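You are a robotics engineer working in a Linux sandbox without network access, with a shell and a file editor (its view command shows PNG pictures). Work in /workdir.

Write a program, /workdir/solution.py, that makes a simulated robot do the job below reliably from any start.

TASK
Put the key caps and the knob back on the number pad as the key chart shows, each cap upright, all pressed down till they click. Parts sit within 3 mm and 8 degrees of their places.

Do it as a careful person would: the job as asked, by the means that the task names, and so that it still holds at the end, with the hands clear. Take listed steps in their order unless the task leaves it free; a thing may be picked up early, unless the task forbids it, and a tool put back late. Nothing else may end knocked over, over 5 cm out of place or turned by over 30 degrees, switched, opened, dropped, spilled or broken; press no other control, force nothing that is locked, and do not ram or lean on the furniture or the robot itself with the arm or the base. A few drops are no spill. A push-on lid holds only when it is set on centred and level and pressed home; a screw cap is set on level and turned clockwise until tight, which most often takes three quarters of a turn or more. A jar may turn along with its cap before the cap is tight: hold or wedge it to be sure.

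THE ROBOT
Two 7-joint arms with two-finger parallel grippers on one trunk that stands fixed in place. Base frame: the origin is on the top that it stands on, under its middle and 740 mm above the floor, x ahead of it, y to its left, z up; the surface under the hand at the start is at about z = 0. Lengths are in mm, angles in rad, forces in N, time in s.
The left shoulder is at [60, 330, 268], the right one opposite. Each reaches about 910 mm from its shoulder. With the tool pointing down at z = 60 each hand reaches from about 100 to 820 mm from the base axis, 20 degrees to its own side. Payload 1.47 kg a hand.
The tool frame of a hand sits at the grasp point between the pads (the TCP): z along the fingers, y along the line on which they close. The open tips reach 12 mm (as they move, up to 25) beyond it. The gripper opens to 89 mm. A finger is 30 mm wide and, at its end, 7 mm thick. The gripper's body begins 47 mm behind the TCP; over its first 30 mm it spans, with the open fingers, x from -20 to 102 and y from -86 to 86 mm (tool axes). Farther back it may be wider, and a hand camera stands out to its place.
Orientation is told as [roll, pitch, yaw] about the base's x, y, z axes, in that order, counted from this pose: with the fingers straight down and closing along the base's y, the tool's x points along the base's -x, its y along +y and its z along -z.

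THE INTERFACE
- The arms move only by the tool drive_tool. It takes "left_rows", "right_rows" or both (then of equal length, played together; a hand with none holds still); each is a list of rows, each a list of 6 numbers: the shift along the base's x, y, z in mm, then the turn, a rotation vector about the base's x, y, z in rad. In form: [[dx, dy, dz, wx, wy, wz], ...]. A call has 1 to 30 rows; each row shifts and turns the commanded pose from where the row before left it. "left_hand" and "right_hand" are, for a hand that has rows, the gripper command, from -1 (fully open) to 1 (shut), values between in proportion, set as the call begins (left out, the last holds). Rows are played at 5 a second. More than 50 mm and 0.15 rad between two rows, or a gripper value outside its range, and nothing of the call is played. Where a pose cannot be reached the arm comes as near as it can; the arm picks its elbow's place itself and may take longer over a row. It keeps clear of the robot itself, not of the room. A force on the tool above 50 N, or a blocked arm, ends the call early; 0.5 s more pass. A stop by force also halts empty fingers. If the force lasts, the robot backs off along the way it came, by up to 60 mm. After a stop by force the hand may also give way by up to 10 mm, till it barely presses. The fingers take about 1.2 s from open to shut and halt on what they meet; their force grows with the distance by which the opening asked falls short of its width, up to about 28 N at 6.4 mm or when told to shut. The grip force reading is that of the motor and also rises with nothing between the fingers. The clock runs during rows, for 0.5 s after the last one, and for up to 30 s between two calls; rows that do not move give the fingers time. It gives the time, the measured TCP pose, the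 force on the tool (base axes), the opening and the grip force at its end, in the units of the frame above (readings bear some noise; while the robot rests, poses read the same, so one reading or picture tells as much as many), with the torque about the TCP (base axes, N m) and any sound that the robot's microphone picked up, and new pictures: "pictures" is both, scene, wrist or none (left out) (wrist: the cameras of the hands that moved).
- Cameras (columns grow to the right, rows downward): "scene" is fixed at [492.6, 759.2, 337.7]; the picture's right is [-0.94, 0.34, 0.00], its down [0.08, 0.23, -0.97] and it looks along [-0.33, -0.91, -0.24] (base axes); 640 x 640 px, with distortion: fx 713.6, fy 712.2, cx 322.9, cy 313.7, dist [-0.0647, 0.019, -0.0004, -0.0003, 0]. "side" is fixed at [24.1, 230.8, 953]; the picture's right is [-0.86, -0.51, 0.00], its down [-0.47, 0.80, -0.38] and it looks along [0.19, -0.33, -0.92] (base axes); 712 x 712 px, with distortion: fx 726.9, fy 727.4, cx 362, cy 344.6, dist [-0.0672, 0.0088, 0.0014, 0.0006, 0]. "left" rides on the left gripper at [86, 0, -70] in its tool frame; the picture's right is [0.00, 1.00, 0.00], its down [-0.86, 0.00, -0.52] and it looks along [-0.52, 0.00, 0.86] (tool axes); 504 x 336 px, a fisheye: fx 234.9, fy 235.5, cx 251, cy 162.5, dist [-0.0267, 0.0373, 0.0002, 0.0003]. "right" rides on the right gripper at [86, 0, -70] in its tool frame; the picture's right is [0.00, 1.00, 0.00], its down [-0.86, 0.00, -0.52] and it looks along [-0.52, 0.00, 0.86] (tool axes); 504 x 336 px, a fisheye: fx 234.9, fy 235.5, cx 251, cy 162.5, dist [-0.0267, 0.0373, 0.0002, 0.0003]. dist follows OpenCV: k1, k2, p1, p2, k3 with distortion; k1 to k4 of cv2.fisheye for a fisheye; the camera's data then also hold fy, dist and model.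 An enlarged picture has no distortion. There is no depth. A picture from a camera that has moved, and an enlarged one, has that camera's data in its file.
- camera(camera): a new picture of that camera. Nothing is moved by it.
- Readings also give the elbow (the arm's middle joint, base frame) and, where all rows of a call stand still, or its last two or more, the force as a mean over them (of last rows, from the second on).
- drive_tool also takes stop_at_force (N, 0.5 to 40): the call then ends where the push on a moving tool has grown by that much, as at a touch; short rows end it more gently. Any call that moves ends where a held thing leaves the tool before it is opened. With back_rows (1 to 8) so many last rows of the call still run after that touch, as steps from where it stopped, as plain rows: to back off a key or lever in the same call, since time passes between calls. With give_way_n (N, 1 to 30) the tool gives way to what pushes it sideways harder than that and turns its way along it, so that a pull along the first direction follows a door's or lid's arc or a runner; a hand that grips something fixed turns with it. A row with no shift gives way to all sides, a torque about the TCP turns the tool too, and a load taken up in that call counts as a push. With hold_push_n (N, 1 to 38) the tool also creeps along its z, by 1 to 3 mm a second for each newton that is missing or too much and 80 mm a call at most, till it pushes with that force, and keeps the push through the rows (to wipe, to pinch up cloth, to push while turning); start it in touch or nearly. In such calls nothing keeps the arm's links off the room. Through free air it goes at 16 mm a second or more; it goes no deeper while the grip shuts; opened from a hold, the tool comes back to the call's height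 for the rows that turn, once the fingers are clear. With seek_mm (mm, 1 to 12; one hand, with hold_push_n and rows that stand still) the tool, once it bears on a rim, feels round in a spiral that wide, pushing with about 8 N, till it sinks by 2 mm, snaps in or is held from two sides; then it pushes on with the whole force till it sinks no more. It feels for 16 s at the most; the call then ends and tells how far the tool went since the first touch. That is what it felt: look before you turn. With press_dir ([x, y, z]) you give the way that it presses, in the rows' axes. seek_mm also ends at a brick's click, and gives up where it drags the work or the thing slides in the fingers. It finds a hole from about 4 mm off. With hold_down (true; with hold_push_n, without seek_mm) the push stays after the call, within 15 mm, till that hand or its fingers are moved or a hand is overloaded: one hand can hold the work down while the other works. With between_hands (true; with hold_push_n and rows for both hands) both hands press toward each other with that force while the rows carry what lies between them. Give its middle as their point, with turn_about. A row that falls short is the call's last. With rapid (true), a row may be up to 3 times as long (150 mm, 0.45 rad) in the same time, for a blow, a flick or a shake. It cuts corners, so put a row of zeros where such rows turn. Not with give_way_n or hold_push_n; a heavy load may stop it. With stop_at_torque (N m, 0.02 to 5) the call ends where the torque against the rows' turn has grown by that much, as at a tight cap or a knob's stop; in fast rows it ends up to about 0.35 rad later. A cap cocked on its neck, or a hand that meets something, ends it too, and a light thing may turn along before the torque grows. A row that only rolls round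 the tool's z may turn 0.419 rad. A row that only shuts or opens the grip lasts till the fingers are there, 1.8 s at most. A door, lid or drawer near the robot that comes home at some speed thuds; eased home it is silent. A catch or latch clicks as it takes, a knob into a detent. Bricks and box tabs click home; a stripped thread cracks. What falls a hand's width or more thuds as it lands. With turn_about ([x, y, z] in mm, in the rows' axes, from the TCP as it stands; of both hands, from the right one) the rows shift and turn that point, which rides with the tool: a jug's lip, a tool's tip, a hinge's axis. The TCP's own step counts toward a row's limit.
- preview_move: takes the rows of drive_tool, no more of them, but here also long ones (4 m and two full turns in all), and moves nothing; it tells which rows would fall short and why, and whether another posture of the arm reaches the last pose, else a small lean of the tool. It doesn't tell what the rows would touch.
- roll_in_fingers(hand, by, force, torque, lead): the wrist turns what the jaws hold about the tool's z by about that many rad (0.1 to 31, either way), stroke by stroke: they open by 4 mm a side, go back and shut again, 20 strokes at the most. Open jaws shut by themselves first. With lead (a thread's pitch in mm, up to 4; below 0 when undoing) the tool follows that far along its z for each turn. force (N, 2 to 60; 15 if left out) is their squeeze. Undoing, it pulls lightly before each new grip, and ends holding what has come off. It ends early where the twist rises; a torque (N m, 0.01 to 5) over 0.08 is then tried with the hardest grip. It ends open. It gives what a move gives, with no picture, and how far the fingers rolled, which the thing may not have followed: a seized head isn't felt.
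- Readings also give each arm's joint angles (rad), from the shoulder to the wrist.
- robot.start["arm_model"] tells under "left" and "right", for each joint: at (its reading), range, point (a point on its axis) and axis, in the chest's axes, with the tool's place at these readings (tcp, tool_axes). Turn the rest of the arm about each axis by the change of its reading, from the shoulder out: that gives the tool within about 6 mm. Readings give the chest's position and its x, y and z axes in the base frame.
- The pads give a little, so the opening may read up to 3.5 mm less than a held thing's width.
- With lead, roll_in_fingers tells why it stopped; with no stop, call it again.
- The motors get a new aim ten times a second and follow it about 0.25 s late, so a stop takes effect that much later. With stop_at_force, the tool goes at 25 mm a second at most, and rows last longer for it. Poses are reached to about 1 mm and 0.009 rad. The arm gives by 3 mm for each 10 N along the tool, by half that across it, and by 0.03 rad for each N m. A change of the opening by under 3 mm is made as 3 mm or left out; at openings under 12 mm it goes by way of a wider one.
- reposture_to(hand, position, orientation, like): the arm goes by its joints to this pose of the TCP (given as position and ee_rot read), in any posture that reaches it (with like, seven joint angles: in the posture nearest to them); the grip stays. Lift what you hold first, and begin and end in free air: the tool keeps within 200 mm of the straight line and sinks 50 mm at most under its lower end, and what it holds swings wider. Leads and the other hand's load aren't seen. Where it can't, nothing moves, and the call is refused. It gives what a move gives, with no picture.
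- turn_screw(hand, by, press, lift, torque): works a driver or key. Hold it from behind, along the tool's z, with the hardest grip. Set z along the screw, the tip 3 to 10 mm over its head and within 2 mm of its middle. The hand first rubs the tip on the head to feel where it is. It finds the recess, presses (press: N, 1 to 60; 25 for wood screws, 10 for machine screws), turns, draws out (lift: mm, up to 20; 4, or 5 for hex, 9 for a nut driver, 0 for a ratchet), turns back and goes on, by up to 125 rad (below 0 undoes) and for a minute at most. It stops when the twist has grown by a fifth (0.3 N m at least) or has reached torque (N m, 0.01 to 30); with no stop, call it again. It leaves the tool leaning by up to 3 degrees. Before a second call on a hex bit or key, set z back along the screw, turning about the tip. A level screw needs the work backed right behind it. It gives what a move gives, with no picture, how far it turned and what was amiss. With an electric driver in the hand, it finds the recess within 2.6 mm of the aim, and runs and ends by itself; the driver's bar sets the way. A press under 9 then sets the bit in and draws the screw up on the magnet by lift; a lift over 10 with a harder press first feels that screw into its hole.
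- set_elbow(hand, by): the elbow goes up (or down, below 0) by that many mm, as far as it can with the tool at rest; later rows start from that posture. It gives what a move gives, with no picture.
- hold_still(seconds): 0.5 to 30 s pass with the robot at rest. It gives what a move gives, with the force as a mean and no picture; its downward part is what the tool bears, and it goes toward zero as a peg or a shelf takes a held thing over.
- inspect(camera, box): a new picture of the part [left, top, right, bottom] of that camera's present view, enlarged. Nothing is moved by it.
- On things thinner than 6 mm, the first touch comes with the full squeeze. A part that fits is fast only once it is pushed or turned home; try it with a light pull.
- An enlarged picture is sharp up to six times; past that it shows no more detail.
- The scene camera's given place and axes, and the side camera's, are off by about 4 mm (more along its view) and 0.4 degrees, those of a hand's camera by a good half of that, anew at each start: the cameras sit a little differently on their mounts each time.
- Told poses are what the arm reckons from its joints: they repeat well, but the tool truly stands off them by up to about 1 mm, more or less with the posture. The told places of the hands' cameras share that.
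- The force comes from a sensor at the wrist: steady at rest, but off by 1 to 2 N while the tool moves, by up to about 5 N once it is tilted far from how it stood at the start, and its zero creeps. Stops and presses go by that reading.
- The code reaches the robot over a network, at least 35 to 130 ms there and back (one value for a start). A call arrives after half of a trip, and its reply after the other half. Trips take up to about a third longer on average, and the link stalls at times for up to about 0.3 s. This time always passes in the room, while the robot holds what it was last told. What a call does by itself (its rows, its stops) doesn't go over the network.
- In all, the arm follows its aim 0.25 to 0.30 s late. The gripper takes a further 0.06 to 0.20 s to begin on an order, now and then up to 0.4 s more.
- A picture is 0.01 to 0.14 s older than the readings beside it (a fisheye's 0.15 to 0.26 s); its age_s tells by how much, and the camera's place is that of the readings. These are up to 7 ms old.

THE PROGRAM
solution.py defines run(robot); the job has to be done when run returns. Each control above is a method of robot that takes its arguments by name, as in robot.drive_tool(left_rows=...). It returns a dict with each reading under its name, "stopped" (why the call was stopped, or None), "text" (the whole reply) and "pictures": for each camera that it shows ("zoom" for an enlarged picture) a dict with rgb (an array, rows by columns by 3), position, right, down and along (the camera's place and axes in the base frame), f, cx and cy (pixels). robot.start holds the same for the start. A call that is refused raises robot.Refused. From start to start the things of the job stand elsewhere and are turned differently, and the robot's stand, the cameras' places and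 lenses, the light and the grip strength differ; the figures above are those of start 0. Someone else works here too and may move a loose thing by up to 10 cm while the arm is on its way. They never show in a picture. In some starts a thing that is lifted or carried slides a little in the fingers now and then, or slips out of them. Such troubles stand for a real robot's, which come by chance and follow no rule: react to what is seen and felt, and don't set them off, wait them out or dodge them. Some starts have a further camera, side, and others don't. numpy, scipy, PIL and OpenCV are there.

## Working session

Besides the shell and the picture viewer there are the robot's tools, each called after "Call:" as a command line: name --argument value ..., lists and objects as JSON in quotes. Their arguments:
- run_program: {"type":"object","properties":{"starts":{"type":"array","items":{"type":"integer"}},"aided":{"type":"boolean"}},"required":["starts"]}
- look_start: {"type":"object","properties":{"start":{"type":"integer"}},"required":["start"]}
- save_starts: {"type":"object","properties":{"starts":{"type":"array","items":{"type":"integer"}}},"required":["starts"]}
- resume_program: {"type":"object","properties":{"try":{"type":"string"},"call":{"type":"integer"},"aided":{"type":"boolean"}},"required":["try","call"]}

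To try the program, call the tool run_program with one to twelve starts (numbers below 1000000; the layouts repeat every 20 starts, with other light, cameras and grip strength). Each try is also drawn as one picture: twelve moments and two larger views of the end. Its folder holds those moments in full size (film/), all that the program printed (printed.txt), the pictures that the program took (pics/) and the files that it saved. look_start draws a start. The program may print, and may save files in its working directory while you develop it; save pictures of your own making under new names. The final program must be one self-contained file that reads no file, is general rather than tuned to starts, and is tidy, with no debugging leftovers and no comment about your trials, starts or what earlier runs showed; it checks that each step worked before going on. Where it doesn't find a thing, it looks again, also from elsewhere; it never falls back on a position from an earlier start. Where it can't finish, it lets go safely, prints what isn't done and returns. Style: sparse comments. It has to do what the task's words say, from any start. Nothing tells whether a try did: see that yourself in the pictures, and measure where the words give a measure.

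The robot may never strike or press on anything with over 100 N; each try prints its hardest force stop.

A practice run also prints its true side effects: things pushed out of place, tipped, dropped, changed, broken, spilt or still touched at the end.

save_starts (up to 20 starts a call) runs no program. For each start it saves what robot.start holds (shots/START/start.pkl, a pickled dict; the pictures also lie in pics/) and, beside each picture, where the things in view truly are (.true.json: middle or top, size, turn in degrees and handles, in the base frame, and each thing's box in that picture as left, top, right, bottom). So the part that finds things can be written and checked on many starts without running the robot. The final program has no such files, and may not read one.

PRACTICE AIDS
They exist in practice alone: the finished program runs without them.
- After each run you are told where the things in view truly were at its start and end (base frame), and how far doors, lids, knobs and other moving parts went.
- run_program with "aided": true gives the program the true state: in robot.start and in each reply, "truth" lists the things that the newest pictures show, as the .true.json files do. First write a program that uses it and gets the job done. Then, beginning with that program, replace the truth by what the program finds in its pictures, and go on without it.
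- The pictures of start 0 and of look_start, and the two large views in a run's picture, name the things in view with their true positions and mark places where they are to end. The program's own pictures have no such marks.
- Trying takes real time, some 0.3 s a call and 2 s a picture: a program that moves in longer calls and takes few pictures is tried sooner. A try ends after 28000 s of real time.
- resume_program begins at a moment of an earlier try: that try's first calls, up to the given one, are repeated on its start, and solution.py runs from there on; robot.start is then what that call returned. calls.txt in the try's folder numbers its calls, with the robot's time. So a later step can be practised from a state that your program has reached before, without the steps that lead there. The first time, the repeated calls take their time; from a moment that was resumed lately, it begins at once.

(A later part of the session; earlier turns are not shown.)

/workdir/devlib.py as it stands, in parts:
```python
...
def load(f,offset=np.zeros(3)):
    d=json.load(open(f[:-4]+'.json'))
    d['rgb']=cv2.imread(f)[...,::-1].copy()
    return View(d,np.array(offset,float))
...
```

```bash
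cd /workdir && cat src/d_job.py
```

```text
# ---------------------------------------------------------------- keeping clear

LOOK_Z, CARRY_Z, HIGH_Z, SURVEY_Z = 110, 80, 330, 400
ROOM_LOW, ROOM_HIGH = np.array([-350, -490]), np.array([700, 700])
TRUNK_POLE = np.linspace([0, 0, 110], [-110, 0, 790], 25)
PARKED = np.array([1.8, 0, -1.9, 0.95, 0, 2.19, -1.5])


def box_distance(points, middle, half):
    d = abs(points - middle) - half
    return np.linalg.norm(np.maximum(d, 0), axis=-1) + np.minimum(d.max(-1), 0)


class Arms:
    """Chooses postures and ways that miss the room, the chart and the robot itself."""

    def __init__(self, robot):
        self.hands = [Hand(robot, 'left'), Hand(robot, 'right')]
        self.active = None
        self.chart = np.array([385, 0, -np.pi / 2, CARD_LEAN, 0])
        self.chart_span = -900, 900

    def other(self, hand):
        return self.hands[1 - self.hands.index(hand)]

    def chart_distance(self, points):
        along, behind, z = np.moveaxis((points - at_height(self.chart, 0)) @ rotz(self.chart[2]), -1, 0)
        c, s = np.cos(CARD_LEAN), np.sin(CARD_LEAN)
        return np.max([z * s - behind * c, z - CARD_HIGH * c, self.chart_span[0] - along,
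                       along - self.chart_span[1]], axis=0)

    def clearance(self, hand, q, other_q):
        model, other = hand.model, self.other(hand).model
        balls = model.spheres(q)
        moving, far, near = model.link > 1, model.link > 4, model.link < 3
        p = balls[:, moving]
        foot = np.maximum(np.linalg.norm(p[..., :2], axis=-1) - 50, p[..., 2] - 90)
        rest = np.r_[other.spheres(other_q[None])[0], TRUNK_POLE]
        sizes = np.r_[other.radius, np.full(len(TRUNK_POLE), 25)]
        room = np.min([(p[..., :2] - ROOM_LOW).min(-1), (ROOM_HIGH - p[..., :2]).min(-1), self.chart_distance(p),
                       foot, box_distance(p, [-10, 0, 95], [77, 28, 13]),
                       (np.linalg.norm(p[:, :, None] - rest, axis=-1) - sizes).min(-1)], axis=0)
        own = np.linalg.norm(balls[:, far, None] - balls[:, None, near], axis=-1) - model.radius[near]
        return np.minimum((room - model.radius[moving]).min(1), (own.min(-1) - model.radius[far]).min(1))

    def strain(self, hand, q):
        """The cost of postures: small in free room and far from the joints' stops."""
        room = self.clearance(hand, q, PARKED)
        beyond = np.maximum(0, np.maximum(JOINT_LOW - q, q - JOINT_HIGH)).max(1)
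        return np.maximum(0, 35 - room) ** 2 / 40 + 100 * (room < 3) + 300 * beyond + 3 * abs(q[:, 2])

    def follow(self, hand, way):
        """For many ways at a time, each a list of (places, axes): the cost and the first posture of each."""
        count, swivels = len(way[0][1]), (0, 0.45, -0.45, 0.9, -0.9)
        way = [(np.tile(np.broadcast_to(p, (count, 3)), (5, 1)), np.tile(axes, (5, 1, 1))) for p, axes in way]
        first, reached = hand.model.solve(*way[0], np.repeat(swivels, count))
        q, cost = first, self.strain(hand, first)
        for p, axes in way[1:]:
            q = hand.model.step(hand.model.step(q, p, axes), p, axes)
            reached &= np.linalg.norm(hand.model.pose(q)[0] - p, axis=1) < 3
            cost = np.maximum(cost, self.strain(hand, q))
        cost = (cost + 1000 * ~reached).reshape(5, count)
        return cost.min(0), first.reshape(5, count, 7)[cost.argmin(0), range(count)]

    def posture(self, hand, places, axes):
        """The easiest posture for any of the poses, and its cost."""
        cost, q = self.follow(hand, [(places, axes)])
        best = np.argmin(cost + 0.3 * abs(q[:, 6] - hand.joints[6]))
        return q[best], cost[best]

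    def travel(self, hand, goal):
        """Takes the hand to a posture, over a higher way where the direct one is tight."""
        def raised(q):
            p, axes = hand.model.pose(q[None])
            return self.posture(hand, at_height(p[0], max(p[0, 2], HIGH_Z)), axes)[0]

        def room(route):
            stops = [hand.joints] + route
            q = np.concatenate([np.linspace(a, b, 16)[1:] for a, b in zip(stops, stops[1:])])
            return min(self.clearance(hand, q, other_q).min(), hand.model.pose(q)[0][:, 2].min() - 65)

        hand.rise(LOOK_Z)
        other_q = self.other(hand).joints
        enough = min(15, self.clearance(hand, np.array([hand.joints, goal]), other_q).min() - 3)
        route = [goal]
        if room(route) < enough:
            first, last = raised(hand.joints), raised(goal)
            middle = self.posture(hand, np.array([270, hand.model.base[1] / 10, HIGH_Z]),
                                  tool_axes(np.arange(8) * np.pi / 4))[0]
            routes = [route, [first, goal], [last, goal], [middle, goal], [first, last, goal],
                      [first, middle, goal], [middle, last, goal], [first, middle, last, goal]]
            route = max(routes, key=lambda r: min(room(r), enough) - 0.1 * len(r))
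            log('   route', len(route), room(route), enough)  #D
            if room(route) < min(enough, 0):
                raise Trouble('there is no free way for the arm')
        for q in route:
            hand.reposture(q)

    def use(self, hand):
        """Parks the other arm; with None, both."""
        if self.active is not hand:
            for idle in [self.active] if self.active else self.hands[::-1]:
                if idle is not hand:
                    self.travel(idle, PARKED)
            self.active = hand

    def aim(self, hand, eye, pitch, yaws):
        """Brings the hand's camera to eye."""
        axes = tool_axes(np.array(yaws, float), pitch)
        q, cost = self.posture(hand, eye - axes @ CAMERA_AT, axes)
        if cost > 60:
            raise Trouble('the camera cannot get there')
        self.use(hand)
        self.travel(hand, q)
        if hand.gap < 80 and not hand.holding:
            hand.grip(89)


# ---------------------------------------------------------------- finding things

MAP = grid(400, 550, 1) + [300, 0, 14]
CELL = 200


class Scene(Arms):
    """Knows where the chart, the pad and the parts are."""

    def __init__(self, robot):
        super().__init__(robot)
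        self.places = dict(USUAL)
        self.pad = None
        self.loose = {}
        self.unclear = []
        self.seated = set()
        self.foreign = np.zeros(MAP.shape[:2], bool)
        self.mapped = np.zeros(MAP.shape[:2], bool)

    def slot(self, name, z=0.):
        return self.pad[:3] + rotz(self.pad[3]) @ self.places[name] + z * UP

    @property
    def pad_middle(self):
        return self.pad[:3] + rotz(self.pad[3]) @ PAD_MIDDLE

    def study_chart(self):
        for hand, y, z in ((self.hands[0], 60, 380), (self.hands[1], -20, 380), (self.hands[0], 0, 430)):
            try:
                self.aim(hand, np.array([210, y, z]), -0.5, [0.])
            except Trouble as trouble:
                log('chart', trouble)  #D
                continue
            score, chart = find_chart(hand.look())
            log('chart', score, chart)  #D
            if score > 0.7:
                self.chart, self.chart_span = chart, (CARD_LEFT, CARD_RIGHT)
                view = hand.zoom(diagram_points(chart, grid(46, 66, 0.5) + [0, 10, 0]))
                score, places = read_chart(view, chart)
                log('read', score, [n for n in places if (places[n] != USUAL[n]).any()])  #D
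                if score > 0.7:
                    self.places = places
                    return
        raise Trouble('the key chart could not be read')

    def view_from_above(self, middle, z, hands, shift=(0, 0)):
        """Brings one of the hands' cameras over middle, or as near to that as it gets."""
        for pull in (0, 0.3, 0.6):
            eye = at_height(middle[:2] + shift + pull * ([270, 0] - middle[:2]), z)
            for hand in hands:
                bearing = hand.model.bearing(eye)
                try:
                    self.aim(hand, eye, 0.28, bearing + np.array([np.pi, 2, -2, 1.2, -1.2]))
                    return hand
                except Trouble as trouble:
                    log('   above', eye, hand.side, trouble)  #D
        raise Trouble('no camera gets over the place')

    def survey(self, hands, x, z):
        """Maps the whole table."""
        for y in np.array([300, 100, -100, -300]) * np.sign(hands[0].model.base[1]):
            hand = self.view_from_above(np.array([x, y]), z, hands)
            for middle in ([110, y, 14], [310, y, 14], [510, y, 14]):
                self.scan(hand, np.array(middle), CELL / 2 + 6)

    def look_around(self, middle, reach, shift=(0, 0)):
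        """Maps the table anew within reach of middle."""
        hands = [self.active] if self.active.holding else [self.active, self.other(self.active)]
        hand = self.view_from_above(middle, 330, hands, shift)
        count = int(np.ceil(reach / (CELL / 2)))
        steps = (np.arange(count) * 2 + 1 - count) * reach / count
        for x in steps:
            for y in steps:
                self.scan(hand, at_height(middle, 14) + [x, y, 0], reach / count + 6)

    def scan(self, hand, middle, half):
        def inside(p):
            return np.all(abs(p - middle)[..., :2] <= half, -1)

        points = grid(half + 20, half + 20, 1) + np.round(middle)
        if not (self.chart_distance(points[20:-20:20, 20:-20:20]) > 0).any():
            return
        view = hand.zoom(points[::12, ::12])
        foreign, shown, parts = scan_table(view, points, 1)
        rows, columns = np.round((points[..., :2] - MAP[0, 0, :2]) * [1, -1]).astype(int).transpose(2, 0, 1)[::-1]
        fresh = shown & inside(points) & (rows >= 0) & (columns >= 0) & (rows < len(MAP)) & (columns < MAP.shape[1])
        self.foreign[rows[fresh], columns[fresh]] = foreign[fresh]
        self.mapped[rows[fresh], columns[fresh]] = True
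        self.unclear = [t for t in self.unclear if not inside(t)]
        for score, name, R, t in parts:
            if not inside(t) or self.chart_distance(t) < 8:
                continue
            if any(np.linalg.norm(view.slide(t, 32)[:2] - self.slot(n)[:2]) < 14 for n in self.seated):
                continue
            if score < 0.85:
                self.unclear.append(t)
            elif name not in self.seated and score > self.loose.get(name, [0])[0] - 0.04:
                self.loose[name] = score, t, heading(R)

    def see_pad(self, hand, view, pad, reaches, spread):
        for reach in reaches:
            pad, agree = fit_pad(view, pad, pad_marks(view, pad, self.places, self.seated, reach), np.array(spread))
        return pad, agree

    def find_pad(self, hand):
        """Finds the pad's outline on the map and fits it from above."""
        mask = cv2.morphologyEx(self.foreign.astype(np.uint8), cv2.MORPH_CLOSE, np.ones((5, 5)))
        mask = cv2.morphologyEx(mask, cv2.MORPH_OPEN, cv2.getStructuringElement(cv2.MORPH_ELLIPSE, (25, 25)))
        outlines = []
        for contour in cv2.findContours(mask, cv2.RETR_EXTERNAL, cv2.CHAIN_APPROX_SIMPLE)[0]:
            (u, v), size, angle = cv2.minAreaRect(contour)
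            yaw = -np.radians(angle) + (np.pi / 2 if size[0] > size[1] else 0)
            outlines.append((abs(np.sort(size) - PAD_SIZE).max(), at_height(MAP[int(v), int(u)], hand.table), yaw))
        for misfit, middle, yaw in sorted(outlines, key=lambda o: o[0])[:2]:
            if misfit > 35:
                break
            view = self.overlook(hand, middle)
            fits = [self.see_pad(hand, view, np.r_[middle - rotz(a) @ PAD_MIDDLE, wrap(a)], (9, 5), (3, 0.1))
                    for a in (yaw, yaw + np.pi)]
            pad, agree = max(fits, key=lambda f: len(f[1]))
            log('pad', misfit, [len(f[1]) for f in fits], pad)  #D
            if len(agree) >= 15:
                self.pad = np.r_[pad[:2], hand.table, pad[3]]
                return True
        return False

    def overlook(self, hand, middle):
        self.view_from_above(middle, 290, [hand])
        return hand.zoom(grid(80, 80, 1 / 80) + at_height(middle, 25))

    def gauge(self, hand):
        """Finds how the camera sits on the hand, from the pad as seen from opposite sides."""
        if hand.gauged:
            return
        middle, seen = at_height(self.pad_middle, LOOK_Z), []
        for turns in ([1.6, 1.2, 2.1], [-1.6, -1.2, -2.1]):
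            axes = tool_axes(hand.model.bearing(middle) + np.array(turns))
            eye = middle + axes[0] @ CAMERA_AT * [0.7, 0.7, 1]
            self.aim(hand, eye, 0., hand.model.bearing(middle) + np.array(turns))
            view = hand.zoom(grid(62, 62, 1 / 62) + at_height(middle, 25))
            pad, agree = self.see_pad(hand, view, self.pad, (9, 4), (4, 0.05))
            log('gauge', hand.side, pad, len(agree))  #D
            if len(agree) < 13:
                self.pad = None
                raise Trouble('the pad is not where it was seen')
            seen.append((view.tool[:2, :2], pad))
        solved = np.linalg.solve(np.block([[np.eye(2), -tool] for tool, _ in seen]), np.r_[seen[0][1][:2], seen[1][1][:2]])
        hand.offset = hand.offset + np.r_[solved[2:], (seen[0][1][2] + pad[2]) / 2 - hand.table]
        hand.gauged = True
        self.pad = np.r_[solved[:2], hand.table, pad[3]]
        log('gauged', hand.offset, self.pad)  #D

    def clutter(self, name):
        """Points on the table that the fingers have to miss when they take the part."""
        points = MAP[::2, ::2][self.foreign[::2, ::2]]
        points = points[np.linalg.norm(points - self.loose[name][1], axis=1) < 90]
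        outlines = []
        for n, (_, t, yaw) in self.loose.items():
            points = points[box_distance(((points - t) @ rotz(yaw))[:, :2], 0, SIZE[n][:2] / 2) > 9]
            if n != name:
                outlines.append((grid(1, 1, 3) * SIZE[n] / 2).reshape(-1, 3) @ rotz(yaw).T + t)
        return np.concatenate([points, np.full((1, 3), 1e4)] + outlines)

    def free_spots(self, near):
        """Bare places in the middle of the table, the roomiest and nearest first."""
        taken = self.foreign | ~self.mapped
        for _, t, _ in self.loose.values():
            taken |= np.linalg.norm(MAP - t, axis=-1) < 15
        room = cv2.distanceTransform((~taken).astype(np.uint8), cv2.DIST_L2, 5)[::15, ::15]
        spots = MAP[::15, ::15]
        cost = 8 * np.maximum(0, 50 - room) + np.linalg.norm(spots - near, axis=-1) / 2
        cost += 5 * np.maximum(0, 90 - self.chart_distance(spots)) + 5 * np.maximum(0, box_distance(spots[..., :2], [290, -30], [110, 130]))
        return spots.reshape(-1, 3)[np.argsort(cost.ravel())]


# ---------------------------------------------------------------- the job

TRIES = 6


def grip_depth(name):
    """Fingers are wider than a key's place, so they hold only the top of a part."""
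    return 4.5 if name == 'knob' else 2.85


class Job(Scene):
    def __init__(self, robot):
        super().__init__(robot)
        self.failures = dict.fromkeys(USUAL, 0)

    def grip_costs(self, name, quarters):
        """How little room the fingers have beside the part."""
        _, top, yaw = self.loose[name]
        clutter, costs = self.clutter(name) - top, []
        for k in quarters:
            span = SIZE[name][int(k) % 2]
            local = abs(clutter @ tool_axes(yaw + (k + 1) * np.pi / 2))[:, :2]
            free = min(box_distance(local, 0, [15, span / 2 + 11]).min(), box_distance(local, 0, [9, span / 2 + 17]).min())
            costs.append(max(0, 8 - free) ** 2 / 4)
        return np.array(costs)

    def plan(self, hand, name):
        """The best (cost, posture over the part, quarter turns of the grip) to take it to its place."""
        _, top, yaw = self.loose[name]
        quarters = np.array([k for k in np.arange(0, 4, 0.5 if name == 'knob' else 1) if SIZE[name][int(k) % 2] < 20])
        first, last = yaw + (quarters + 1) * np.pi / 2, self.pad[3] + (np.floor(quarters) + 1) * np.pi / 2
        start, end = at_height(top, CARRY_Z), at_height(self.slot(name), CARRY_Z)
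        twist = hand.model.twist(start, first, end, last)
        way = [(at_height(top, z), tool_axes(first)) for z in (LOOK_Z, 65, 25, CARRY_Z)]
        way += [(start + (end - start) * s, tool_axes(first + twist * s)) for s in np.linspace(0, 1, 11)[1:]]
        cost, over = self.follow(hand, way + [(at_height(end, 56), tool_axes(last))])
        cost += self.grip_costs(name, quarters) + 0.5 * abs(twist) + 0.05 * max(0, np.linalg.norm(top - hand.model.base) - 600)
        best = np.argmin(cost)
        return cost[best], over[best], quarters[best]

    def plan_fetch(self, hand, name):
        """The best (cost, posture, quarter turns, pitch) to take the part with the tool leaning."""
        _, top, yaw = self.loose[name]
        quarters = np.arange(0, 4, 0.5 if name == 'knob' else 1)
        fit, pitches = np.tile(self.grip_costs(name, quarters), 5), np.repeat([0, 0.25, -0.25, 0.5, -0.5], len(quarters))
        quarters = np.tile(quarters, 5)
        axes = np.array([tool_axes(yaw + (k + 1) * np.pi / 2, pitch) for k, pitch in zip(quarters, pitches)])
        low = at_height(top, 0) + np.array([leaning_grip(a) for a in axes])
        cost, over = self.follow(hand, [(low + z * UP, axes) for z in (90, 45, 0)])
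        cost += fit + 4 * abs(pitches) + 100 * ((low + axes @ CAMERA_AT)[:, 2] < 55)
        best = np.argmin(cost)
        return cost[best], over[best], quarters[best], pitches[best]

    def check_part(self, hand, name):
        """Brings the part's place up to date from close by."""
        known, top, yaw = self.loose.pop(name)
        top = at_height(top, hand.table + SIZE[name][2])
        view = hand.zoom(grid(26, 26, 1 / 26) + top)
        if name == 'knob':
            seen = find_knob(view, top, 12)
        else:
            score, found, R, seen = read_cap(view, name in TEAL, rotz(yaw), top, 9, np.radians([-10, 0, 10]))
            log('  look', name, found, score, seen, seen - top, np.degrees(heading(R)))  #D
            seen, yaw = seen if found == name and score > 0.88 else None, heading(R)
        if seen is None:
            raise Trouble('it is not where it was seen')
        self.loose[name] = known, seen, yaw
        return seen, yaw

    def close_on(self, hand, name, span):
        hand.grip(span - 5.8)
        if not span - 4.4 < hand.gap < span + 1.5:
            raise Trouble('the grip missed')
        hand.holding = name
        top = self.loose.pop(name)[1]
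        self.foreign[np.linalg.norm((MAP - top)[..., :2], axis=-1) < SIZE[name].max() / 2 + 12] = False

    def pick(self, hand, name, posture, quarters):
        """Takes the part by its top; gives its (axes, top) in tool axes."""
        span, height = SIZE[name][int(quarters) % 2], SIZE[name][2]
        hand.rise(LOOK_Z, gap=span + 9)
        self.travel(hand, posture)
        top, yaw = self.check_part(hand, name)
        hand.move(at_height(top, 46), wrap(yaw + (quarters + 1) * np.pi / 2 - hand.yaw), pace=22)
        if not hand.feel_down(6, hand.tips - hand.table - 3) or abs(hand.tips - hand.table) > 2.5:
            raise Trouble('the fingers did not get down beside it')
        table = hand.tips
        hand.touches.append(table)
        z = table + height - grip_depth(name) + tip_reach(span - 3)
        for k in range(5):
            hand.move(at_height(top, z + 3))
            hand.move(at_height(top, z))
            if -0.35 < hand.position[2] - z < 0.3:
                break
        log('  table', table, 'z err', hand.position[2] - z, k, 'xy', hand.position[:2] - top[:2])  #D
        self.close_on(hand, name, span)
        return hand.axes.T @ rotz(yaw), hand.axes.T @ (at_height(top, table + height) - hand.position)

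    def fetch(self, hand, name, posture, quarters, pitch):
        """Moves a part that is hard to get at to a free place."""
        span = SIZE[name][int(quarters) % 2]
        self.use(hand)
        hand.rise(LOOK_Z, gap=span + 11)
        self.travel(hand, posture)
        top, yaw = self.check_part(hand, name)
        axes = tool_axes(yaw + (quarters + 1) * np.pi / 2, pitch)
        low = at_height(top, hand.table) + leaning_grip(axes)
        hand.move(low + 25 * UP, wrap(yaw + (quarters + 1) * np.pi / 2 - hand.yaw), level=False, pace=22)
        if hand.feel_down(0, 25):
            raise Trouble('the fingers did not get down beside it')
        self.close_on(hand, name, span)
        held = hand.axes.T @ rotz(yaw), hand.axes.T @ (top - hand.position)
        self.put_down(hand, name, held, pitch)

    def put_down(self, hand, name, held, pitch=0.):
        """Stands the held part on a free place of the table."""
        hand.rise(LOOK_Z)
        axes = tool_axes(np.arange(8) * np.pi / 4, pitch)
        for spot in self.free_spots(hand.position)[:30]:
            low = at_height(spot, hand.table + SIZE[name][2]) - axes @ held[1]
            cost, over = self.follow(hand, [(low + z * UP, axes) for z in (85, 40, 0)])
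            if cost.min() < 20:
                break
        best = np.argmin(cost)
        self.travel(hand, over[best])
        hand.move(low[best] + 22 * UP, pace=22)
        hand.feel_down(8, 18)
        top = hand.position + hand.axes @ held[1]
        hand.release()
        self.loose[name] = 0.9, top, heading(hand.axes @ held[0])
        log('  put down', name, top)  #D
        hand.rise(LOOK_Z)

    def check_grip(self, hand, name, view, held):
        """The held part's (axes, top) in tool axes, as the camera shows it."""
        R, top = hand.axes @ held[0], hand.position + hand.axes @ held[1]
        if name == 'knob':
            top = find_held_knob(view, top)
        else:
            score, seen, R, top = read_cap(view, name in TEAL, R, top, 5, np.radians([-8, 0, 8]))
            free = fit_legend(view, name, R, top, 0.2, 3)  #D
            log('  held', seen, score, hand.axes.T @ (top - hand.position), 'was', held[1], 'free', free[0], hand.axes.T @ (free[3] - hand.position), np.degrees(rotvec(R.T @ free[2])), 'gap', hand.gap)  #D
            top = top if seen == name and score > 0.85 else None
        if top is None:
            raise Trouble('it does not sit right in the fingers')
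        return hand.axes.T @ R, hand.axes.T @ (top - hand.position)

    def check_pad(self, hand, view):
        pad = np.r_[self.pad[:2], hand.pad_level, self.pad[3]]
        marks = pad_marks(view, pad, self.places, self.seated, 6)
        free, agree = fit_pad(view, pad, marks, np.array([1, 0.01]))
        if len(agree) < 2 or np.linalg.norm(free[:2] - pad[:2]) > 4:
            log('  pad', free - pad, len(marks), len(agree))  #D
            self.pad = None
            raise Trouble('the pad is not where it was seen')
        sink = 0.3 * (free[2] - pad[2])
        hand.offset[2] += sink
        view.eye[2] -= sink
        self.pad = fit_pad(view, pad, marks, np.array([0.01, 0.01]))[0]
        log('  pad', self.pad - pad, 'free z', free[2] - pad[2], np.degrees(self.pad[3]), len(marks), len(agree))  #D

    def carry(self, hand, name, quarters, held):
        hand.move(at_height(hand.position, CARRY_Z), pace=15)
        yaw = self.pad[3] + (int(quarters) + 1) * np.pi / 2
        end = at_height(self.slot(name) - tool_axes(yaw) @ held[1], CARRY_Z)
        hand.move(end, hand.model.twist(hand.position, hand.yaw, end, yaw), pace=25)

    def set_on(self, hand, name, held):
        """Lowers the part till its stem is in it."""
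        def bottom():
            return hand.position + hand.axes @ (held[1] + held[0] @ -UP * SIZE[name][2])

        over, home = (32, 23.5) if name == 'knob' else (24.5, max(21.3, SEAT_Z + 25 - held[1][2] + 0.45))
        for offset in ((0, 0), (1.2, 0), (-1.2, 0), (0, 1.2), (0, -1.2), (2.3, 0), (-2.3, 0)):
            aim = self.slot(name) + hand.axes @ np.r_[offset, 0]
            turn = 0 if name == 'knob' else wrap(self.pad[3] - heading(hand.axes @ held[0]))
            if bottom()[2] < over + 3:
                hand.rise(hand.position[2] + over + 6 - bottom()[2])
            hand.move(hand.position + aim + (over + 5) * UP - bottom(), turn, stop_at_force=8)
            hand.move(hand.position + aim + over * UP - bottom(), stop_at_force=8)
            miss = bottom() - self.slot(name)  #D
            touched = hand.feel_down(over - SEAT_Z + 1)
            log('  set', offset, miss, touched, bottom() - self.slot(name), 'home', home, hand.reading('force'))  #D
            if touched and bottom()[2] - self.pad[2] < home:
                return
        raise Trouble('it does not go onto its stem')

    def stands(self, hand, name):
        top = self.slot(name, SEAT_Z + SIZE[name][2] + 1)
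        view = hand.zoom(grid(20, 20, 1 / 20) + top)
        if name == 'knob':
            seen = find_knob(view, top, 4)
            log('  stands', None if seen is None else seen - top)  #D
            return seen is not None
        score, seen, R, t = read_cap(view, name in TEAL, rotz(self.pad[3]), top, 4)
        log('  stands', seen, score, hand.axes.T @ (t - top), np.degrees(wrap(heading(R) - self.pad[3])))  #D
        return seen == name and score > 0.85 and np.linalg.norm(t - top) < 3

    def press(self, hand, name):
        """Presses the part with the shut fingers, harder step by step, till it clicks."""
        top = self.slot(name, SEAT_Z + SIZE[name][2])
        hand.grip(0)
        hand.move(top + (tip_reach(0) + 4.5) * UP)
        hand.feel_down(6)
        height = hand.tips - top[2]  #D
        for _ in range(16):
            force = hand.reading('force')
            if hand.clicked or force[2] > 44 or not -1.5 < hand.tips - top[2] < 3.5:
                break
            hand.drive([[force[0] / 10, force[1] / 10, -1.6, 0, 0, 0], [0] * 6])
        log('  press', height, hand.tips - top[2], hand.reading('force'), hand.clicked)  #D
        if hand.clicked and name != 'knob' and abs(hand.tips - top[2]) < 1:
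            hand.levels.append(hand.tips + 0.25 - SEAT_Z - SIZE[name][2])
        return hand.clicked

    def fit_part(self, hand, name, posture, quarters):
        self.use(hand)
        self.gauge(hand)
        held = self.pick(hand, name, posture, quarters)
        hand.clicked = False
        try:
            self.carry(hand, name, quarters, held)
            view = hand.zoom([grid(38, 38, 1 / 38) + p for p in (self.slot(name, 25), (self.slot(name, 50) + self.pad_middle) / 2)])
            self.check_pad(hand, view)
            held = self.check_grip(hand, name, view, held)
            self.set_on(hand, name, held)
        except Trouble as trouble:
            log('TROUBLE held', name, trouble, hand.position, hand.gap)  #D
            hand.zoom(grid(40, 40, 1 / 40) + hand.position - 40 * UP)  #D
            if hand.gap > 13.6:
                self.put_down(hand, name, held)
            raise
        hand.release()
        hand.move(hand.position + 14 * UP)
        if not self.stands(hand, name):
            raise Trouble('it does not stand on its stem')
        if not self.press(hand, name):
            raise Trouble('it does not click')
        self.seated.add(name)

    def next_step(self, names):
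        """The easiest thing to do next: its part, method and arguments."""
        hands = [self.active, self.other(self.active)]
        names = sorted(names, key=self.failures.get)
        plans = []
        for hand in hands:
            for name in names:
                cost, *how = self.plan(hand, name)
                plans.append((cost, name, self.fit_part, hand, how))
                if cost < 12:
                    return plans[-1]
        for hand in hands:
            cost, *how = self.plan_fetch(hand, names[0])
            plans.append((cost + 15, names[0], self.fetch, hand, how))
        return min((p for p in plans if p[1] == names[0]), key=lambda p: p[0])

    def work(self):
        self.study_chart()
        self.survey(self.hands, 300, SURVEY_Z)
        log('found', len(self.loose), 'missing', [n for n in USUAL if n not in self.loose], self.unclear)  #D
        for n, v in self.loose.items():  #D
            log('   ', n, v[0], v[1], np.degrees(v[2]))  #D
        surveys = [(self.hands[::-1], 330, 430), (self.hands, 220, 380), (self.hands, 380, 420)]
        for _ in range(80):
            todo = [n for n in USUAL if n not in self.seated and self.failures[n] < TRIES]
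            names = [n for n in todo if n in self.loose]
            if not todo:
                break
            if not names or self.pad is None and not self.find_pad(self.active):
                if not surveys:
                    break
                self.survey(*surveys.pop(0))
                log('survey again', list(self.loose), self.unclear)  #D
                continue
            cost, name, method, hand, how = self.next_step([n for n in names if n != 'knob'] or names)
            log('==', name, method.__name__, hand.side, cost, *how, hand.reply['clock'])  #D
            if cost > 100:
                self.failures[name] = TRIES
                continue
            origin, pad = self.loose[name][1], self.pad_middle
            try:
                method(hand, name, *how)
            except Trouble as trouble:
                log('TROUBLE', name, trouble)  #D
                self.failures[name] += 1
                dropped = hand.position if hand.holding else None
                hand.release()
                if self.pad is None:
                    self.look_around(pad, 190)
                else:
                    self.look_around(origin if dropped is None else dropped, 130)
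                log('  now', name, self.loose.get(name), self.unclear)  #D
        self.overlook(self.active, self.pad_middle)


def run(robot):
    job = Job(robot)
    try:
        job.work()
    except Trouble as trouble:
        print('Stopped:', trouble)
    print('Not done:', [n for n in USUAL if n not in job.seated])
```

```bash
cd /workdir && cat build.py src/dev.py devlib.py droplib.py brief.sh; cat tmp/fit1.py; cat tmp/t_plan4.py; ls tmp | head -100
```

```text
import sys,re
files=['a_head','b_vision','c_arm','d_job']
s=''.join(open(f'src/{f}.py').read() for f in files).replace('@@GLYPHS@@',open('tmp/glyphs.txt').read().strip())
mode=sys.argv[1] if len(sys.argv)>1 else 'dev'
if mode=='final':
    s=''.join(l for l in s.splitlines(True) if not l.rstrip().endswith('#D'))
else:
    s+=open('src/dev.py').read()
    if len(sys.argv)>2: s+=open(sys.argv[2]).read()
open('solution.py','w').write(s)


np.set_printoptions(precision=2, suppress=True, linewidth=200)
def log(*a):
    print(*[round(float(x), 3) if isinstance(x, (float, np.floating)) else x for x in a])
import sys,json,glob,re,os
sys.path.insert(0,'/workdir')
from solution import *
from tools_montage import montage
def load(f,offset=np.zeros(3)):
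    d=json.load(open(f[:-4]+'.json'))
    d['rgb']=cv2.imread(f)[...,::-1].copy()
    return View(d,np.array(offset,float))
def bgr(a): return np.clip(a,0,255).astype(np.uint8)[...,::-1].copy()
from devlib import *
import pickle
np.set_printoptions(precision=2,suppress=True,linewidth=220)
def wood_of(s,side='left'):
    st=pickle.load(open(f'shots/{s%20}/start.pkl','rb'))
    v=View(st['pictures'][side]); g=grid(120,250,0.2)+[260,0,0]; ok=v.shows(g,5)&v.before_fingers(g)
    l=np.log(v.sample(g)+3); return np.median((l[...,::2]-l[...,1:2])[ok],0)
def mk(d,wood):
    v=View.__new__(View); v.__dict__.update(d); v.wood=wood; return v
def drops(pat='runs/016_start*'):
    out=[]
    for r in sorted(glob.glob(pat)):
        s=int(r.split('start')[1]); w=wood_of(s)
        for f in sorted(glob.glob(r+'/drop*.pkl'),key=lambda f:int(re.findall(r'drop(\d+)',f)[0])):
            d=pickle.load(open(f,'rb')); d['id']=f"{s}.{re.findall(r'drop(.*).pkl',f)[0]}"
            d['close']=[mk(v,w) for v in d['close']]; d['wide']=[mk(v,w) for v in d['wide']]
            out.append(d)
    return out
#!/bin/bash
# non-routine lines of the runs given
for d in "$@"; do echo "##### $d"; grep -v -E "^    [0-9A-Za-z+/-]+ [01]\.|heard: snap|^  (table|pad \[|held|set \(0, 0\)|stands [0-9A-Za-z+/-]+ 0.9|press.*True|look .* 0.9|knob held)|^gauge |^== [^ ]+ fit_part (left|right) [0-9]\.|^   route" $d/printed.txt | sed -E 's/array\(//g; s/np\.float(32|64)//g; s/ +/ /g; s/, 14\. \]\)/]/g' | cut -c1-${W:-170}; done
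from droplib import *
import time

def colours(rgb, wood, floor):
    logs = np.log(rgb + 3)
    red, blue = np.moveaxis(logs[..., ::2] - logs[..., 1:2] - wood, -1, 0)
    teal, yellow = red < -0.55, (blue < -0.45) & (red > -0.35)
    pale = (rgb[..., 2] > 1.6 * floor + 4) & ~teal & ~yellow & (red - blue > -0.5)
    return {'teal': teal, 'yellow': yellow, 'cream': pale}

def colour(name): return 'yellow' if name == 'knob' else 'teal' if name in TEAL else 'cream'

def shape(name):
    """Points about a part's middle: on its blank faces and on its edges, each with the normals of two faces."""
    half = SIZE[name] / 2
    if name == 'knob':
        ring = rotz(np.arange(10) * np.pi / 5)[:, :, 0]
        foot, top, hole = ring * 8, ring * 8, ring * 3.5
    else:
        ring = np.array([[1, 1, 0], [-1, 1, 0], [-1, -1, 0], [1, -1, 0]])
        foot, top, hole = ring * half, ring * (half - 1.7), ring * 2.9
    foot, top, hole = foot - half[2] * UP, top + half[2] * UP, hole - half[2] * UP
    sides = np.cross(np.roll(foot, -1, 0) - foot, top - foot)
    sides /= np.linalg.norm(sides, axis=1, keepdims=True)
    steps = (0.5,) if name == 'knob' else (0.14, 0.5, 0.86)
    faces, edges = [], []
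    for k, n in enumerate(sides):
        for s in steps:
            a, b, c = (p[k] + s * (p[(k + 1) % len(p)] - p[k]) for p in (foot, top, hole))
            faces += [(a + h * (b - a), n, n) for h in (0.14, 0.5, 0.86)]
            faces += [(a + 0.3 * (c - a), -UP, -UP), (b * [0.6 if name == 'knob' else 0.88, 0.6 if name == 'knob' else 0.88, 1], UP, UP)]
            edges += [(a, n, -UP), (b, n, UP), (c, -UP, -UP)]
            if name != 'knob':
                edges.append((foot[k] + s * (top[k] - foot[k]), n, sides[k - 1]))
    return np.array(faces + edges, np.float32), len(faces)

def fit_shape(views, name, middle, reach, others, seed=0, N=2500):
    points, count = shape(name)
    rng = np.random.default_rng(seed)
    evidence = []
    for view in views:
        res = view.focal[0] / np.linalg.norm(view.eye - middle)
        rgb = blur(view.rgb, 0.25 * res)
        slope = np.hypot(*np.gradient(np.log(rgb.mean(-1) + 6))) * res
        edge = slope ** 2 / (slope ** 2 + 0.15 ** 2)
        match = colours(rgb, view.wood, np.percentile(rgb[..., 2], 35))[colour(name)]
        evidence.append((view, res, match * (1 - edge * (name != 'knob')), edge))
    def at(view, image, p):
        u = view.project(p).astype(np.float32)
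        return cv2.remap(image, u[..., 0], u[..., 1], cv2.INTER_LINEAR)
    def crowded(t):
        return (others.query(t.reshape(-1, 3))[0] < 12).reshape(t.shape[:-1]) if others else 0
    t = middle + rng.uniform(-1, 1, (200, 200, 3)) * reach
    score = sum(at(v, blur(face, 3 * res), t) for v, res, face, _ in evidence) - 9 * crowded(t)
    t = t.reshape(-1, 3)[np.argsort(-score.ravel())[:N]]
    R = Rotation.random(N, rng).as_matrix()
    quarter = Rotation.create_group('O').as_matrix()
    for sigma in np.geomspace(2.2, 0.3, 12):
        p, n1, n2 = (points[:, i] @ R.transpose(0, 2, 1) for i in range(3))
        p += t[:, None]
        total = np.zeros((2, len(t), len(points)))
        for view, res, face, edge in evidence:
            ray = view.eye - t; ray /= np.linalg.norm(ray, axis=1, keepdims=True)
            w = np.maximum(*(np.clip(4 * np.einsum('npi,ni->np', n, ray), 0, 1) * (0.2 + np.maximum(n[..., 2], 0)) for n in (n1, n2)))
            seen = np.c_[at(view, blur(face, sigma * res), p[:, :count]), at(view, blur(edge, sigma * res), p[:, count:])]
            total += w * seen, w
        score = sum(np.divide(*part.sum(2)) for part in np.split(total, [count], 2)) / 2 - crowded(t)
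        order = np.argsort(-score)
        best = score[order[0]], R[order[0]], t[order[0]]
        parents = order[(rng.random(N) ** 3 * N / 8).astype(int)]
        size = sigma * rng.random((N, 1)) * 1.4
        t = t[parents] + rng.normal(size=(N, 3)) * size
        R = rotv(rng.normal(size=(N, 3)) * size / 8) @ R[parents] @ quarter[rng.integers(24, size=N) * (rng.random(N) < 0.3)]
    return best

def draw(v, name, R, t):
    im = bgr(v.rgb * 1.3); pts, c = shape(name)
    ray = v.eye - t
    for p, n1, n2 in pts[c:]:
        if max(R @ n1 @ ray, R @ n2 @ ray) > 0:
            u = v.project(R @ p + t); cv2.circle(im, (int(u[0]), int(u[1])), 3, (0, 0, 255) if p[2] > 6.9 else (255, 0, 0) if p[2] < -6.9 else (0, 255, 0), -1)
    return im

if __name__ == '__main__':
    D = drops(); ims = []; labs = []
    for d in D:
        name = d['name']; cases = [(name, d['target'], [10, 10, 8])] if len(d['moved']) == 1 else [(name, d['target'], [35, 35, 14])]
        for name, target, reach in cases:
            pad = d['pad']
            others = [pad[:3] + rotz(pad[3]) @ USUAL[n] + 25 * UP for n in d['seated']] + [p[1] - 7 * UP for n, p in d['loose'].items() if n != name]
            t0 = time.time()
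            s, R, t = fit_shape(d['close'], name, np.array(target, float), np.array(reach), cKDTree(others))
            near = min(d['things'], key=lambda th: np.linalg.norm(th['centre'] - t))
            print(d['id'], name, round(s, 2), t, t - near['centre'], round(np.degrees(np.arccos(R[2, 2]))), near['tilt'], round(time.time() - t0, 1))
            ims.append(draw(d['close'][0], name, R, t)); labs.append(d['id'] + ' %.2f' % s)
    montage(ims, 7, 'tmp/m.png', 0.5, labs)
import sys,pickle,json,glob,time
sys.path.insert(0,'/workdir')
from solution import *
class R: pass
for s in range(20):
    r=R(); r.start=pickle.load(open(f'shots/{s}/start.pkl','rb'))
    job=Job(r)
    best,things=pickle.load(open(f'tmp/lay{s}.pkl','rb'))
    job.chart=best[1]; job.chart_span=(CARD_LEFT,CARD_RIGHT)
    names=['knob','Esc','Num','/','x','-','7','8','9','+','4','5','6','1','2']
    small=[n for n in names if n not in('knob','+')]
    for t in things.values():
        c=np.array(t['centre']); yaw=np.radians(t['yaw'])
        if t['name']=='number pad': job.pad=np.r_[at_height(c,0)-rotz(yaw)@PAD_MIDDLE,yaw]
        elif t['name']=='volume knob': job.loose['knob']=(1,at_height(c,18),0)
        elif t['name']=='long key cap': job.loose['+']=(1,at_height(c,14),yaw)
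        elif t['name']=='key cap': job.loose[small.pop(0)]=(1,at_height(c,14),yaw)
    if s==0:
        for h in job.hands: print(h.model.pose(PARKED[None]), job.clearance(h,PARKED[None],PARKED), [job.clearance(h,np.linspace(h.joints,PARKED,20),job.other(h).joints).min()])
    out=[];t0=time.time()
    for n in job.loose:
        c=[job.plan(h,n)[0] for h in job.hands]
        if min(c)>12:
            f=[job.plan_fetch(h,n) for h in job.hands]
            out.append(f"{n}@{job.loose[n][1][:2].astype(int)}:{c[0]:.0f}/{c[1]:.0f} F {f[0][0]:.0f}({f[0][3]})/{f[1][0]:.0f}({f[1][3]})")
    print(s,'pad',job.pad[:2].astype(int),' '.join(out),round(time.time()-t0,1))
a.png
b.png
ba.pkl
ba.py
capposes.pkl
caps.py
chart.py
e.py
fit1.py
geo.py
glyphs.txt
ik.py
lay0.pkl
lay1.pkl
lay10.pkl
lay11.pkl
lay12.pkl
lay13.pkl
lay14.pkl
lay15.pkl
lay16.pkl
lay17.pkl
lay18.pkl
lay19.pkl
lay2.pkl
lay3.pkl
lay4.pkl
lay5.pkl
lay6.pkl
lay7.pkl
lay8.pkl
lay9.pkl
m.png
mk_templates.py
mos.py
side0.png
side12.png
side16.png
side4.png
side8.png
src_v1
t.py
t1.py
t2.py
t3.py
t4.py
t5.py
t_plan.py
t_plan2.py
t_plan3.py
t_plan4.py
tmpl.py
v.py
walls.py
```

```bash
cd /workdir && ls runs; ls runs/014_start1 runs/014_start1/pics | head -40; sed -n 1,60p runs/014_start1/printed.txt | cut -c1-220; cat exp6.py
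```

```text
002_start13
003_start0
004_start0
005_start0
006_start0
007_start0
008_start0
009_start0
010_start0
011_start0
012_start0
013_start0
014_start1
014_start2
014_start3
014_start4
014_start5
014_start6
015_start2
015_start3
015_start5
015_start6
016_start12
016_start14
016_start17
016_start7
016_start8
016_start9
runs/014_start1:
calls.txt
film
film.png
pics
printed.txt
solution.py

runs/014_start1/pics:
000_left.json
000_left.png
000_right.json
000_right.png
000_scene.json
000_scene.png
000_side.json
000_side.png
004_left.json
004_left.png
005_zoom.json
005_zoom.png
007_zoom.json
007_zoom.png
008_zoom.json
008_zoom.png
010_zoom.json
010_zoom.png
012_zoom.json
012_zoom.png
013_zoom.json
013_zoom.png
014_zoom.json
014_zoom.png
017_zoom.json
017_zoom.png
018_zoom.json
018_zoom.png
019_zoom.json
019_zoom.png
022_zoom.json
chart 0.868 [443.99 292.96  -1.73   0.51   7.56]
read 0.945 []
found 19 missing [] [array([235.46, 108.8 ,  14.  ]), array([350.8,  44. ,  14. ])]
    6 0.99 [209.98 293.99  14.  ] 139.456
    4 0.982 [211.28 200.49  14.  ] 43.016
    x 0.988 [351.53 332.56  14.  ] -106.904
    8 0.989 [359.01 289.44  14.  ] -147.612
    / 0.991 [353.87 240.01  14.  ] 172.131
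    Del 0.977 [306.04 231.52  14.  ] 28.461
    2 0.981 [194.25  93.62  14.  ] 164.062
    Num 0.976 [189.66  49.56  14.  ] -56.852
    1 0.983 [375.69 194.49  14.  ] -83.015
    9 0.982 [302.09 191.84  14.  ] -76.893
    Esc 0.951 [351.01  -1.58  14.  ] -74.71
    Enter 0.9 [193.79 -51.24  14.  ] -115.853
    0 0.987 [ 174.59 -107.83   14.  ] -65.943
    5 0.978 [251.77 -15.78  14.  ] 1.214
    3 0.976 [313.76 -50.24  14.  ] 168.575
    - 0.976 [372.64 -50.06  14.  ] -165.768
    7 0.978 [ 314.36 -118.23   14.  ] -17.346
    knob 1.0 [490.33 -76.91  18.  ] 0.0
    + 0.966 [ 430.98 -166.72   14.  ] -37.118
pad 0.414 [10, 18] [295.98  89.05   3.7   -1.81]
== Esc fit_part left 7.219 [ 0.85  0.08  0.    2.32  0.    0.75 -0.45] 1 30.6
gauge left [295.42  88.22   4.29  -1.81] 18
gauge left [296.6   88.12   4.    -1.81] 18
gauged [-0.5  -0.35  4.14] [296.02  88.34   0.    -1.81]
  look Esc Esc 0.992 [349.59  -2.91  14.  ] [-1.42 -1.33  0.  ] -74.769
  table -0.345 z err 0.133 1 xy [-0.39  0.31]
  pad [-0.47 -0.02  0.    0.  ] free z 0.023 -103.597 12 12
  held Esc 0.959 [-0.44 -0.58 22.34] was [ 0.12 -0.32 22.35] free 0.959 [ 0.35 -0.59 21.51] [-0.52 -0.18  0.16] gap 14.4
  set (0, 0) [ 0.32  0.01 24.71] True [ 0.32  0.31 19.41] home 21.3 [0.1 0.1 0.6]
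  stands Esc 0.982 [-0.44 -0.2  -0.  ] -0.044
    ['heard: snap'] [361.6 101.9  55.6]
  press 1.103 -0.297 [-2.2  2.2 10.6] True
== Num fit_part left 1.589 [ 1.14 -0.36  0.    2.77 -0.    0.73  0.15] 1 74.8
  look Num Num 0.992 [190.93  51.79  13.65] [1.26 2.23 0.  ] -56.996
  table -0.356 z err -0.256 4 xy [-0.63  0.21]
  pad [0.54 0.6  0.   0.  ] free z 0.35 -103.514 13 13
  held Num 0.95 [-0.72 -0.74 23.06] was [ 0.25 -0.41 23.06] free 0.955 [ 1.08 -0.79 21.18] [ 0.85 -0.33 -0.34] gap 14.4
  set (0, 0) [-0.85 -0.91 24.73] True [-0.35  0.19 19.13] home 21.3 [-0.4  0.4  0.7]
  stands Num 0.98 [-0.22 -0.03 -0.  ] 0.491
    ['heard: snap'] [340.5 108.1  55.8]
  press 1.25 -0.05 [-1.1  1.7  8. ] True
== / fit_part left 2.397 [ 0.72 -0.4  -0.45  2.77 -0.25  0.75 -1.22] 2 117.8
  look / / 0.996 [353.01 241.31  13.65] [-0.86  1.3   0.  ] 172.566
  table -0.356 z err 0.044 4 xy [0.09 0.29]
  pad [-0.63 -0.21  0.   -0.  ] free z 0.814 -103.657 7 6
  held / 0.909 [ 0.6  -0.14 22.16] was [ 0.3  -0.04 22.16] free 0.912 [-1.74 -0.14 24.59] [-1.55  0.82 -0.41] gap 14.8
  set (0, 0) [ 0.57 -0.99 24.84] True [ 0.48 -0.31 20.74] home 21.394 [-0.7  0.6  0.1]
  stands / 0.977 [-0.31  0.33 -0.  ] -2.066
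    ['heard: snap'] [335.1  89.5  55.9]
  press 0.95 -0.05 [-2.1  3.2 12.1] True
== x fit_part left 10.289 [-0.01 -0.43  0.    2.83 -0.    0.74 -1.87] 1 161.1
  look x x 0.997 [350.52 332.22  13.64] [-1.01 -0.34  0.  ] -106.981
  table -0.245 z err -0.067 0 xy [ 0.08 -0.72]
  pad [0.6  0.36 0.   0.  ] free z 0.085 -103.561 10 10
  held x 0.981 [-1.34 -0.74 22.05] was [-0.63  0.23 22.05] free 0.982 [-0.51 -0.76 21.19] [ 0.17 -0.49 -0.05] gap 14.8
  set (0, 0) [-0.15 -0.83 25.14] True [-0.03 -0.06 20.24] home 21.499 [0.1 0.6 0.2]
  stands x 0.991 [ 0.13 -0.06  0.  ] 1.534


import pickle


def run(robot):
    job = Job(robot)
    seed = int(abs(robot.start['left_position'][0]) * 10) % 1000
    rng = np.random.default_rng(seed)
    job.study_chart()
    job.survey(job.hands, 300, SURVEY_Z)
    hand = job.hands[0]
    def truth():
        t = robot.camera(camera='scene')['truth']
        t = t['things'] if isinstance(t, dict) else t
        return t
    known = truth()
    for t in known:
        c = np.array(t['centre'])
        if t['name'] == 'volume knob': job.loose['knob'] = 1., at_height(c, 18), 0.
        if t['name'] == 'long key cap': job.loose['+'] = 1., at_height(c, 14), np.radians(t['yaw'])
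    if not job.find_pad(hand):
        return
    job.gauge(hand)
    easy = [n for n in USUAL if n in job.loose and job.plan(hand, n)[0] < 12]
    log(easy)
    count = 4 + seed % 4
    seat = [n for n in easy if n not in ('knob', '+')][:count]
    for name in seat:
        for _ in range(2):
            try:
                job.fit_part(hand, name, *job.plan(hand, name)[1:])
                break
            except Trouble as trouble:
                log('TROUBLE', name, trouble)
                hand.release()
                job.look_around(job.pad_middle, 190)
                if name not in job.loose: break
    rest = [n for n in easy if n not in seat]
    rng.shuffle(rest)
    def ring(middle, z, half):
        out = []
        for a in (-2.3, -0.8, 0.8, 2.3):
            axes = tool_axes(hand.model.bearing(middle) + np.pi + np.array([a]))
            q, cost = job.posture(hand, at_height(middle, z), axes)
            if cost > 60:
                log('   no view', a, cost); continue
            try:
                job.travel(hand, q)
            except Trouble as t:
                log('   no view', a, t); continue
            out.append(hand.zoom(grid(half, half, 1 / half) + middle))
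        return [dict(v.__dict__) for v in out]
    for i, name in enumerate(rest):
        try:
            held = job.pick(hand, name, *job.plan(hand, name)[1:])
            on_pad = i % 5 not in (1, 3)
            if on_pad:
                spot = job.pad[:3] + rotz(job.pad[3]) @ np.array([rng.uniform(-38, 38), rng.uniform(-55, 65), 0])
            else:
                spot = job.free_spots(hand.position)[0]
            hand.move(at_height(hand.position, 100), pace=15)
            yaw = job.pad[3] + rng.integers(4) * np.pi / 2 + rng.normal() * 0.3
            if abs(wrap(yaw - hand.model.bearing(spot))) < 0.8: yaw += np.pi
            hand.move(at_height(spot, 100), hand.model.twist(hand.position, hand.yaw, spot, yaw), pace=25)
            pitch = rng.choice([0, 0.5, 0.9]) if on_pad else rng.choice([0.6, 0.9])
            rows = np.tile(np.r_[0, 0, (-20 if on_pad else -25), hand.axes[:, 1] * pitch] / 7, (7, 1))
            hand.drive(rows)
            d = rng.normal(size=2); d *= 8 / np.linalg.norm(d)
            hand.holding = None
            hand.drive(np.tile(np.r_[d, 0, 0, 0, 0], (3, 1)), hand.gap + 12)
            hand.rise(LOOK_Z, gap=89)
            now = truth()
            moved = [t for t in now if min(np.linalg.norm(np.subtract(t['centre'], k['centre'])) for k in known) > 4
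                     and not any(np.linalg.norm(np.subtract(t['centre'], job.slot(n, 25))) < 2.5 for n in job.seated)]
            known = now
            log('drop', i, name, on_pad, pitch, spot, [(t['centre'], t['yaw'], t['tilt']) for t in moved])
            target = np.array(moved[0]['centre']) if len(moved) == 1 else at_height(spot, 25 if on_pad else 8)
            wide = ring(at_height(job.pad_middle, 25), 170, 80) if on_pad else []
            close = ring(target + np.r_[rng.normal(size=2) * 3, 0], LOOK_Z, 32 if len(moved) == 1 else 50)
            pickle.dump(dict(name=name, moved=moved, things=now, pad=job.pad, seated=job.seated, loose=job.loose, wide=wide,
                             close=close, target=target, foreign=job.foreign), open(f'drop{i}.pkl', 'wb'))
            job.foreign[np.linalg.norm((MAP - target)[..., :2], axis=-1) < 22] = True
        except Trouble as trouble:
            log('TROUBLE', name, trouble)
            hand.release()
```

```bash
cd /workdir && grep -h "stopped" runs/01[3456]*/printed.txt | sed -E 's/[0-9.-]+//g' | cut -c1-170 | sort | uniq -c | sort -rn | head; grep -h "heard" runs/01[3456]*/printed.txt | grep -o "heard[^']*" | sort | uniq -c; python3 - <<'E'
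import json
t=json.load(open('shots/3/pics/000_scene.true.json'))
t=t['things'] if isinstance(t,dict) else t
seen=set()
for x in t:
    if x['name'] not in seen: print(x)
    seen.add(x['name'])
E
ls runs/00[3-9]_start0/pics | grep -c scene; ls runs/004_start0/pics | head -30
```

```text
      4 TROUBLE  stopped in row  (left hand): the held thing left the tool; the commanded pose is now the measured one
      3     ['stopped in row  (left hand): the held thing left the tool; the commanded pose is now the measured one'] [   ]
      3     ['stopped in row  (left hand): the held thing left the tool; the commanded pose is now the measured one'] [    ]
      2     ['stopped in row  (right hand): the held thing left the tool; the commanded pose is now the measured one'] [   ]
      1 TROUBLE x stopped in row  (right hand): the held thing left the tool; the commanded pose is now the measured one
      1 TROUBLE knob stopped in row  (right hand): the held thing left the tool; the commanded pose is now the measured one
      1 TROUBLE held x stopped in row  (right hand): the held thing left the tool; the commanded pose is now the measured one [   ] 
      1 TROUBLE held knob stopped in row  (right hand): the held thing left the tool; the commanded pose is now the measured one [    ] 
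      1 TROUBLE held Del stopped in row  (right hand): the held thing left the tool; the commanded pose is now the measured one [     ] 
      1 TROUBLE held  stopped in row  (right hand): the held thing left the tool; the commanded pose is now the measured one [   ] 
    137 heard: snap
{'name': 'number pad', 'centre': [355.0, 4.0, 15.0], 'size': [96.0, 142.0, 29.0], 'yaw': -101.0, 'tilt': 0, 'foot_top_z': [0.0, 29.0], 'box': [188, 371, 326, 428]}
{'name': 'volume knob', 'centre': [443.0, -158.0, 9.0], 'size': [16.0, 16.0, 18.0], 'yaw': 94.0, 'tilt': 0, 'foot_top_z': [0.0, 18.0], 'box': [163, 338, 177, 356]}
{'name': 'key cap', 'centre': [346.0, -110.0, 7.0], 'size': [18.0, 18.0, 14.0], 'yaw': -95.0, 'tilt': 0, 'foot_top_z': [0.0, 14.0], 'box': [244, 348, 259, 364]}
{'name': 'long key cap', 'centre': [268.0, -288.0, 7.0], 'size': [18.0, 37.0, 14.0], 'yaw': -60.0, 'tilt': 0, 'foot_top_z': [0.0, 14.0], 'box': [272, 292, 298, 309]}
18
000_left.json
000_left.png
000_right.json
000_right.png
000_scene.json
000_scene.png
000_side.json
000_side.png
003_right.json
003_right.png
006_right.json
006_right.png
007_zoom.json
007_zoom.png
008_zoom.json
008_zoom.png
009_zoom.json
009_zoom.png
011_right.json
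011_right.png
012_zoom.json
012_zoom.png
015_right.json
015_right.png
017_zoom.json
017_zoom.png
018_scene.json
018_scene.png
019_zoom.json
019_zoom.png
```

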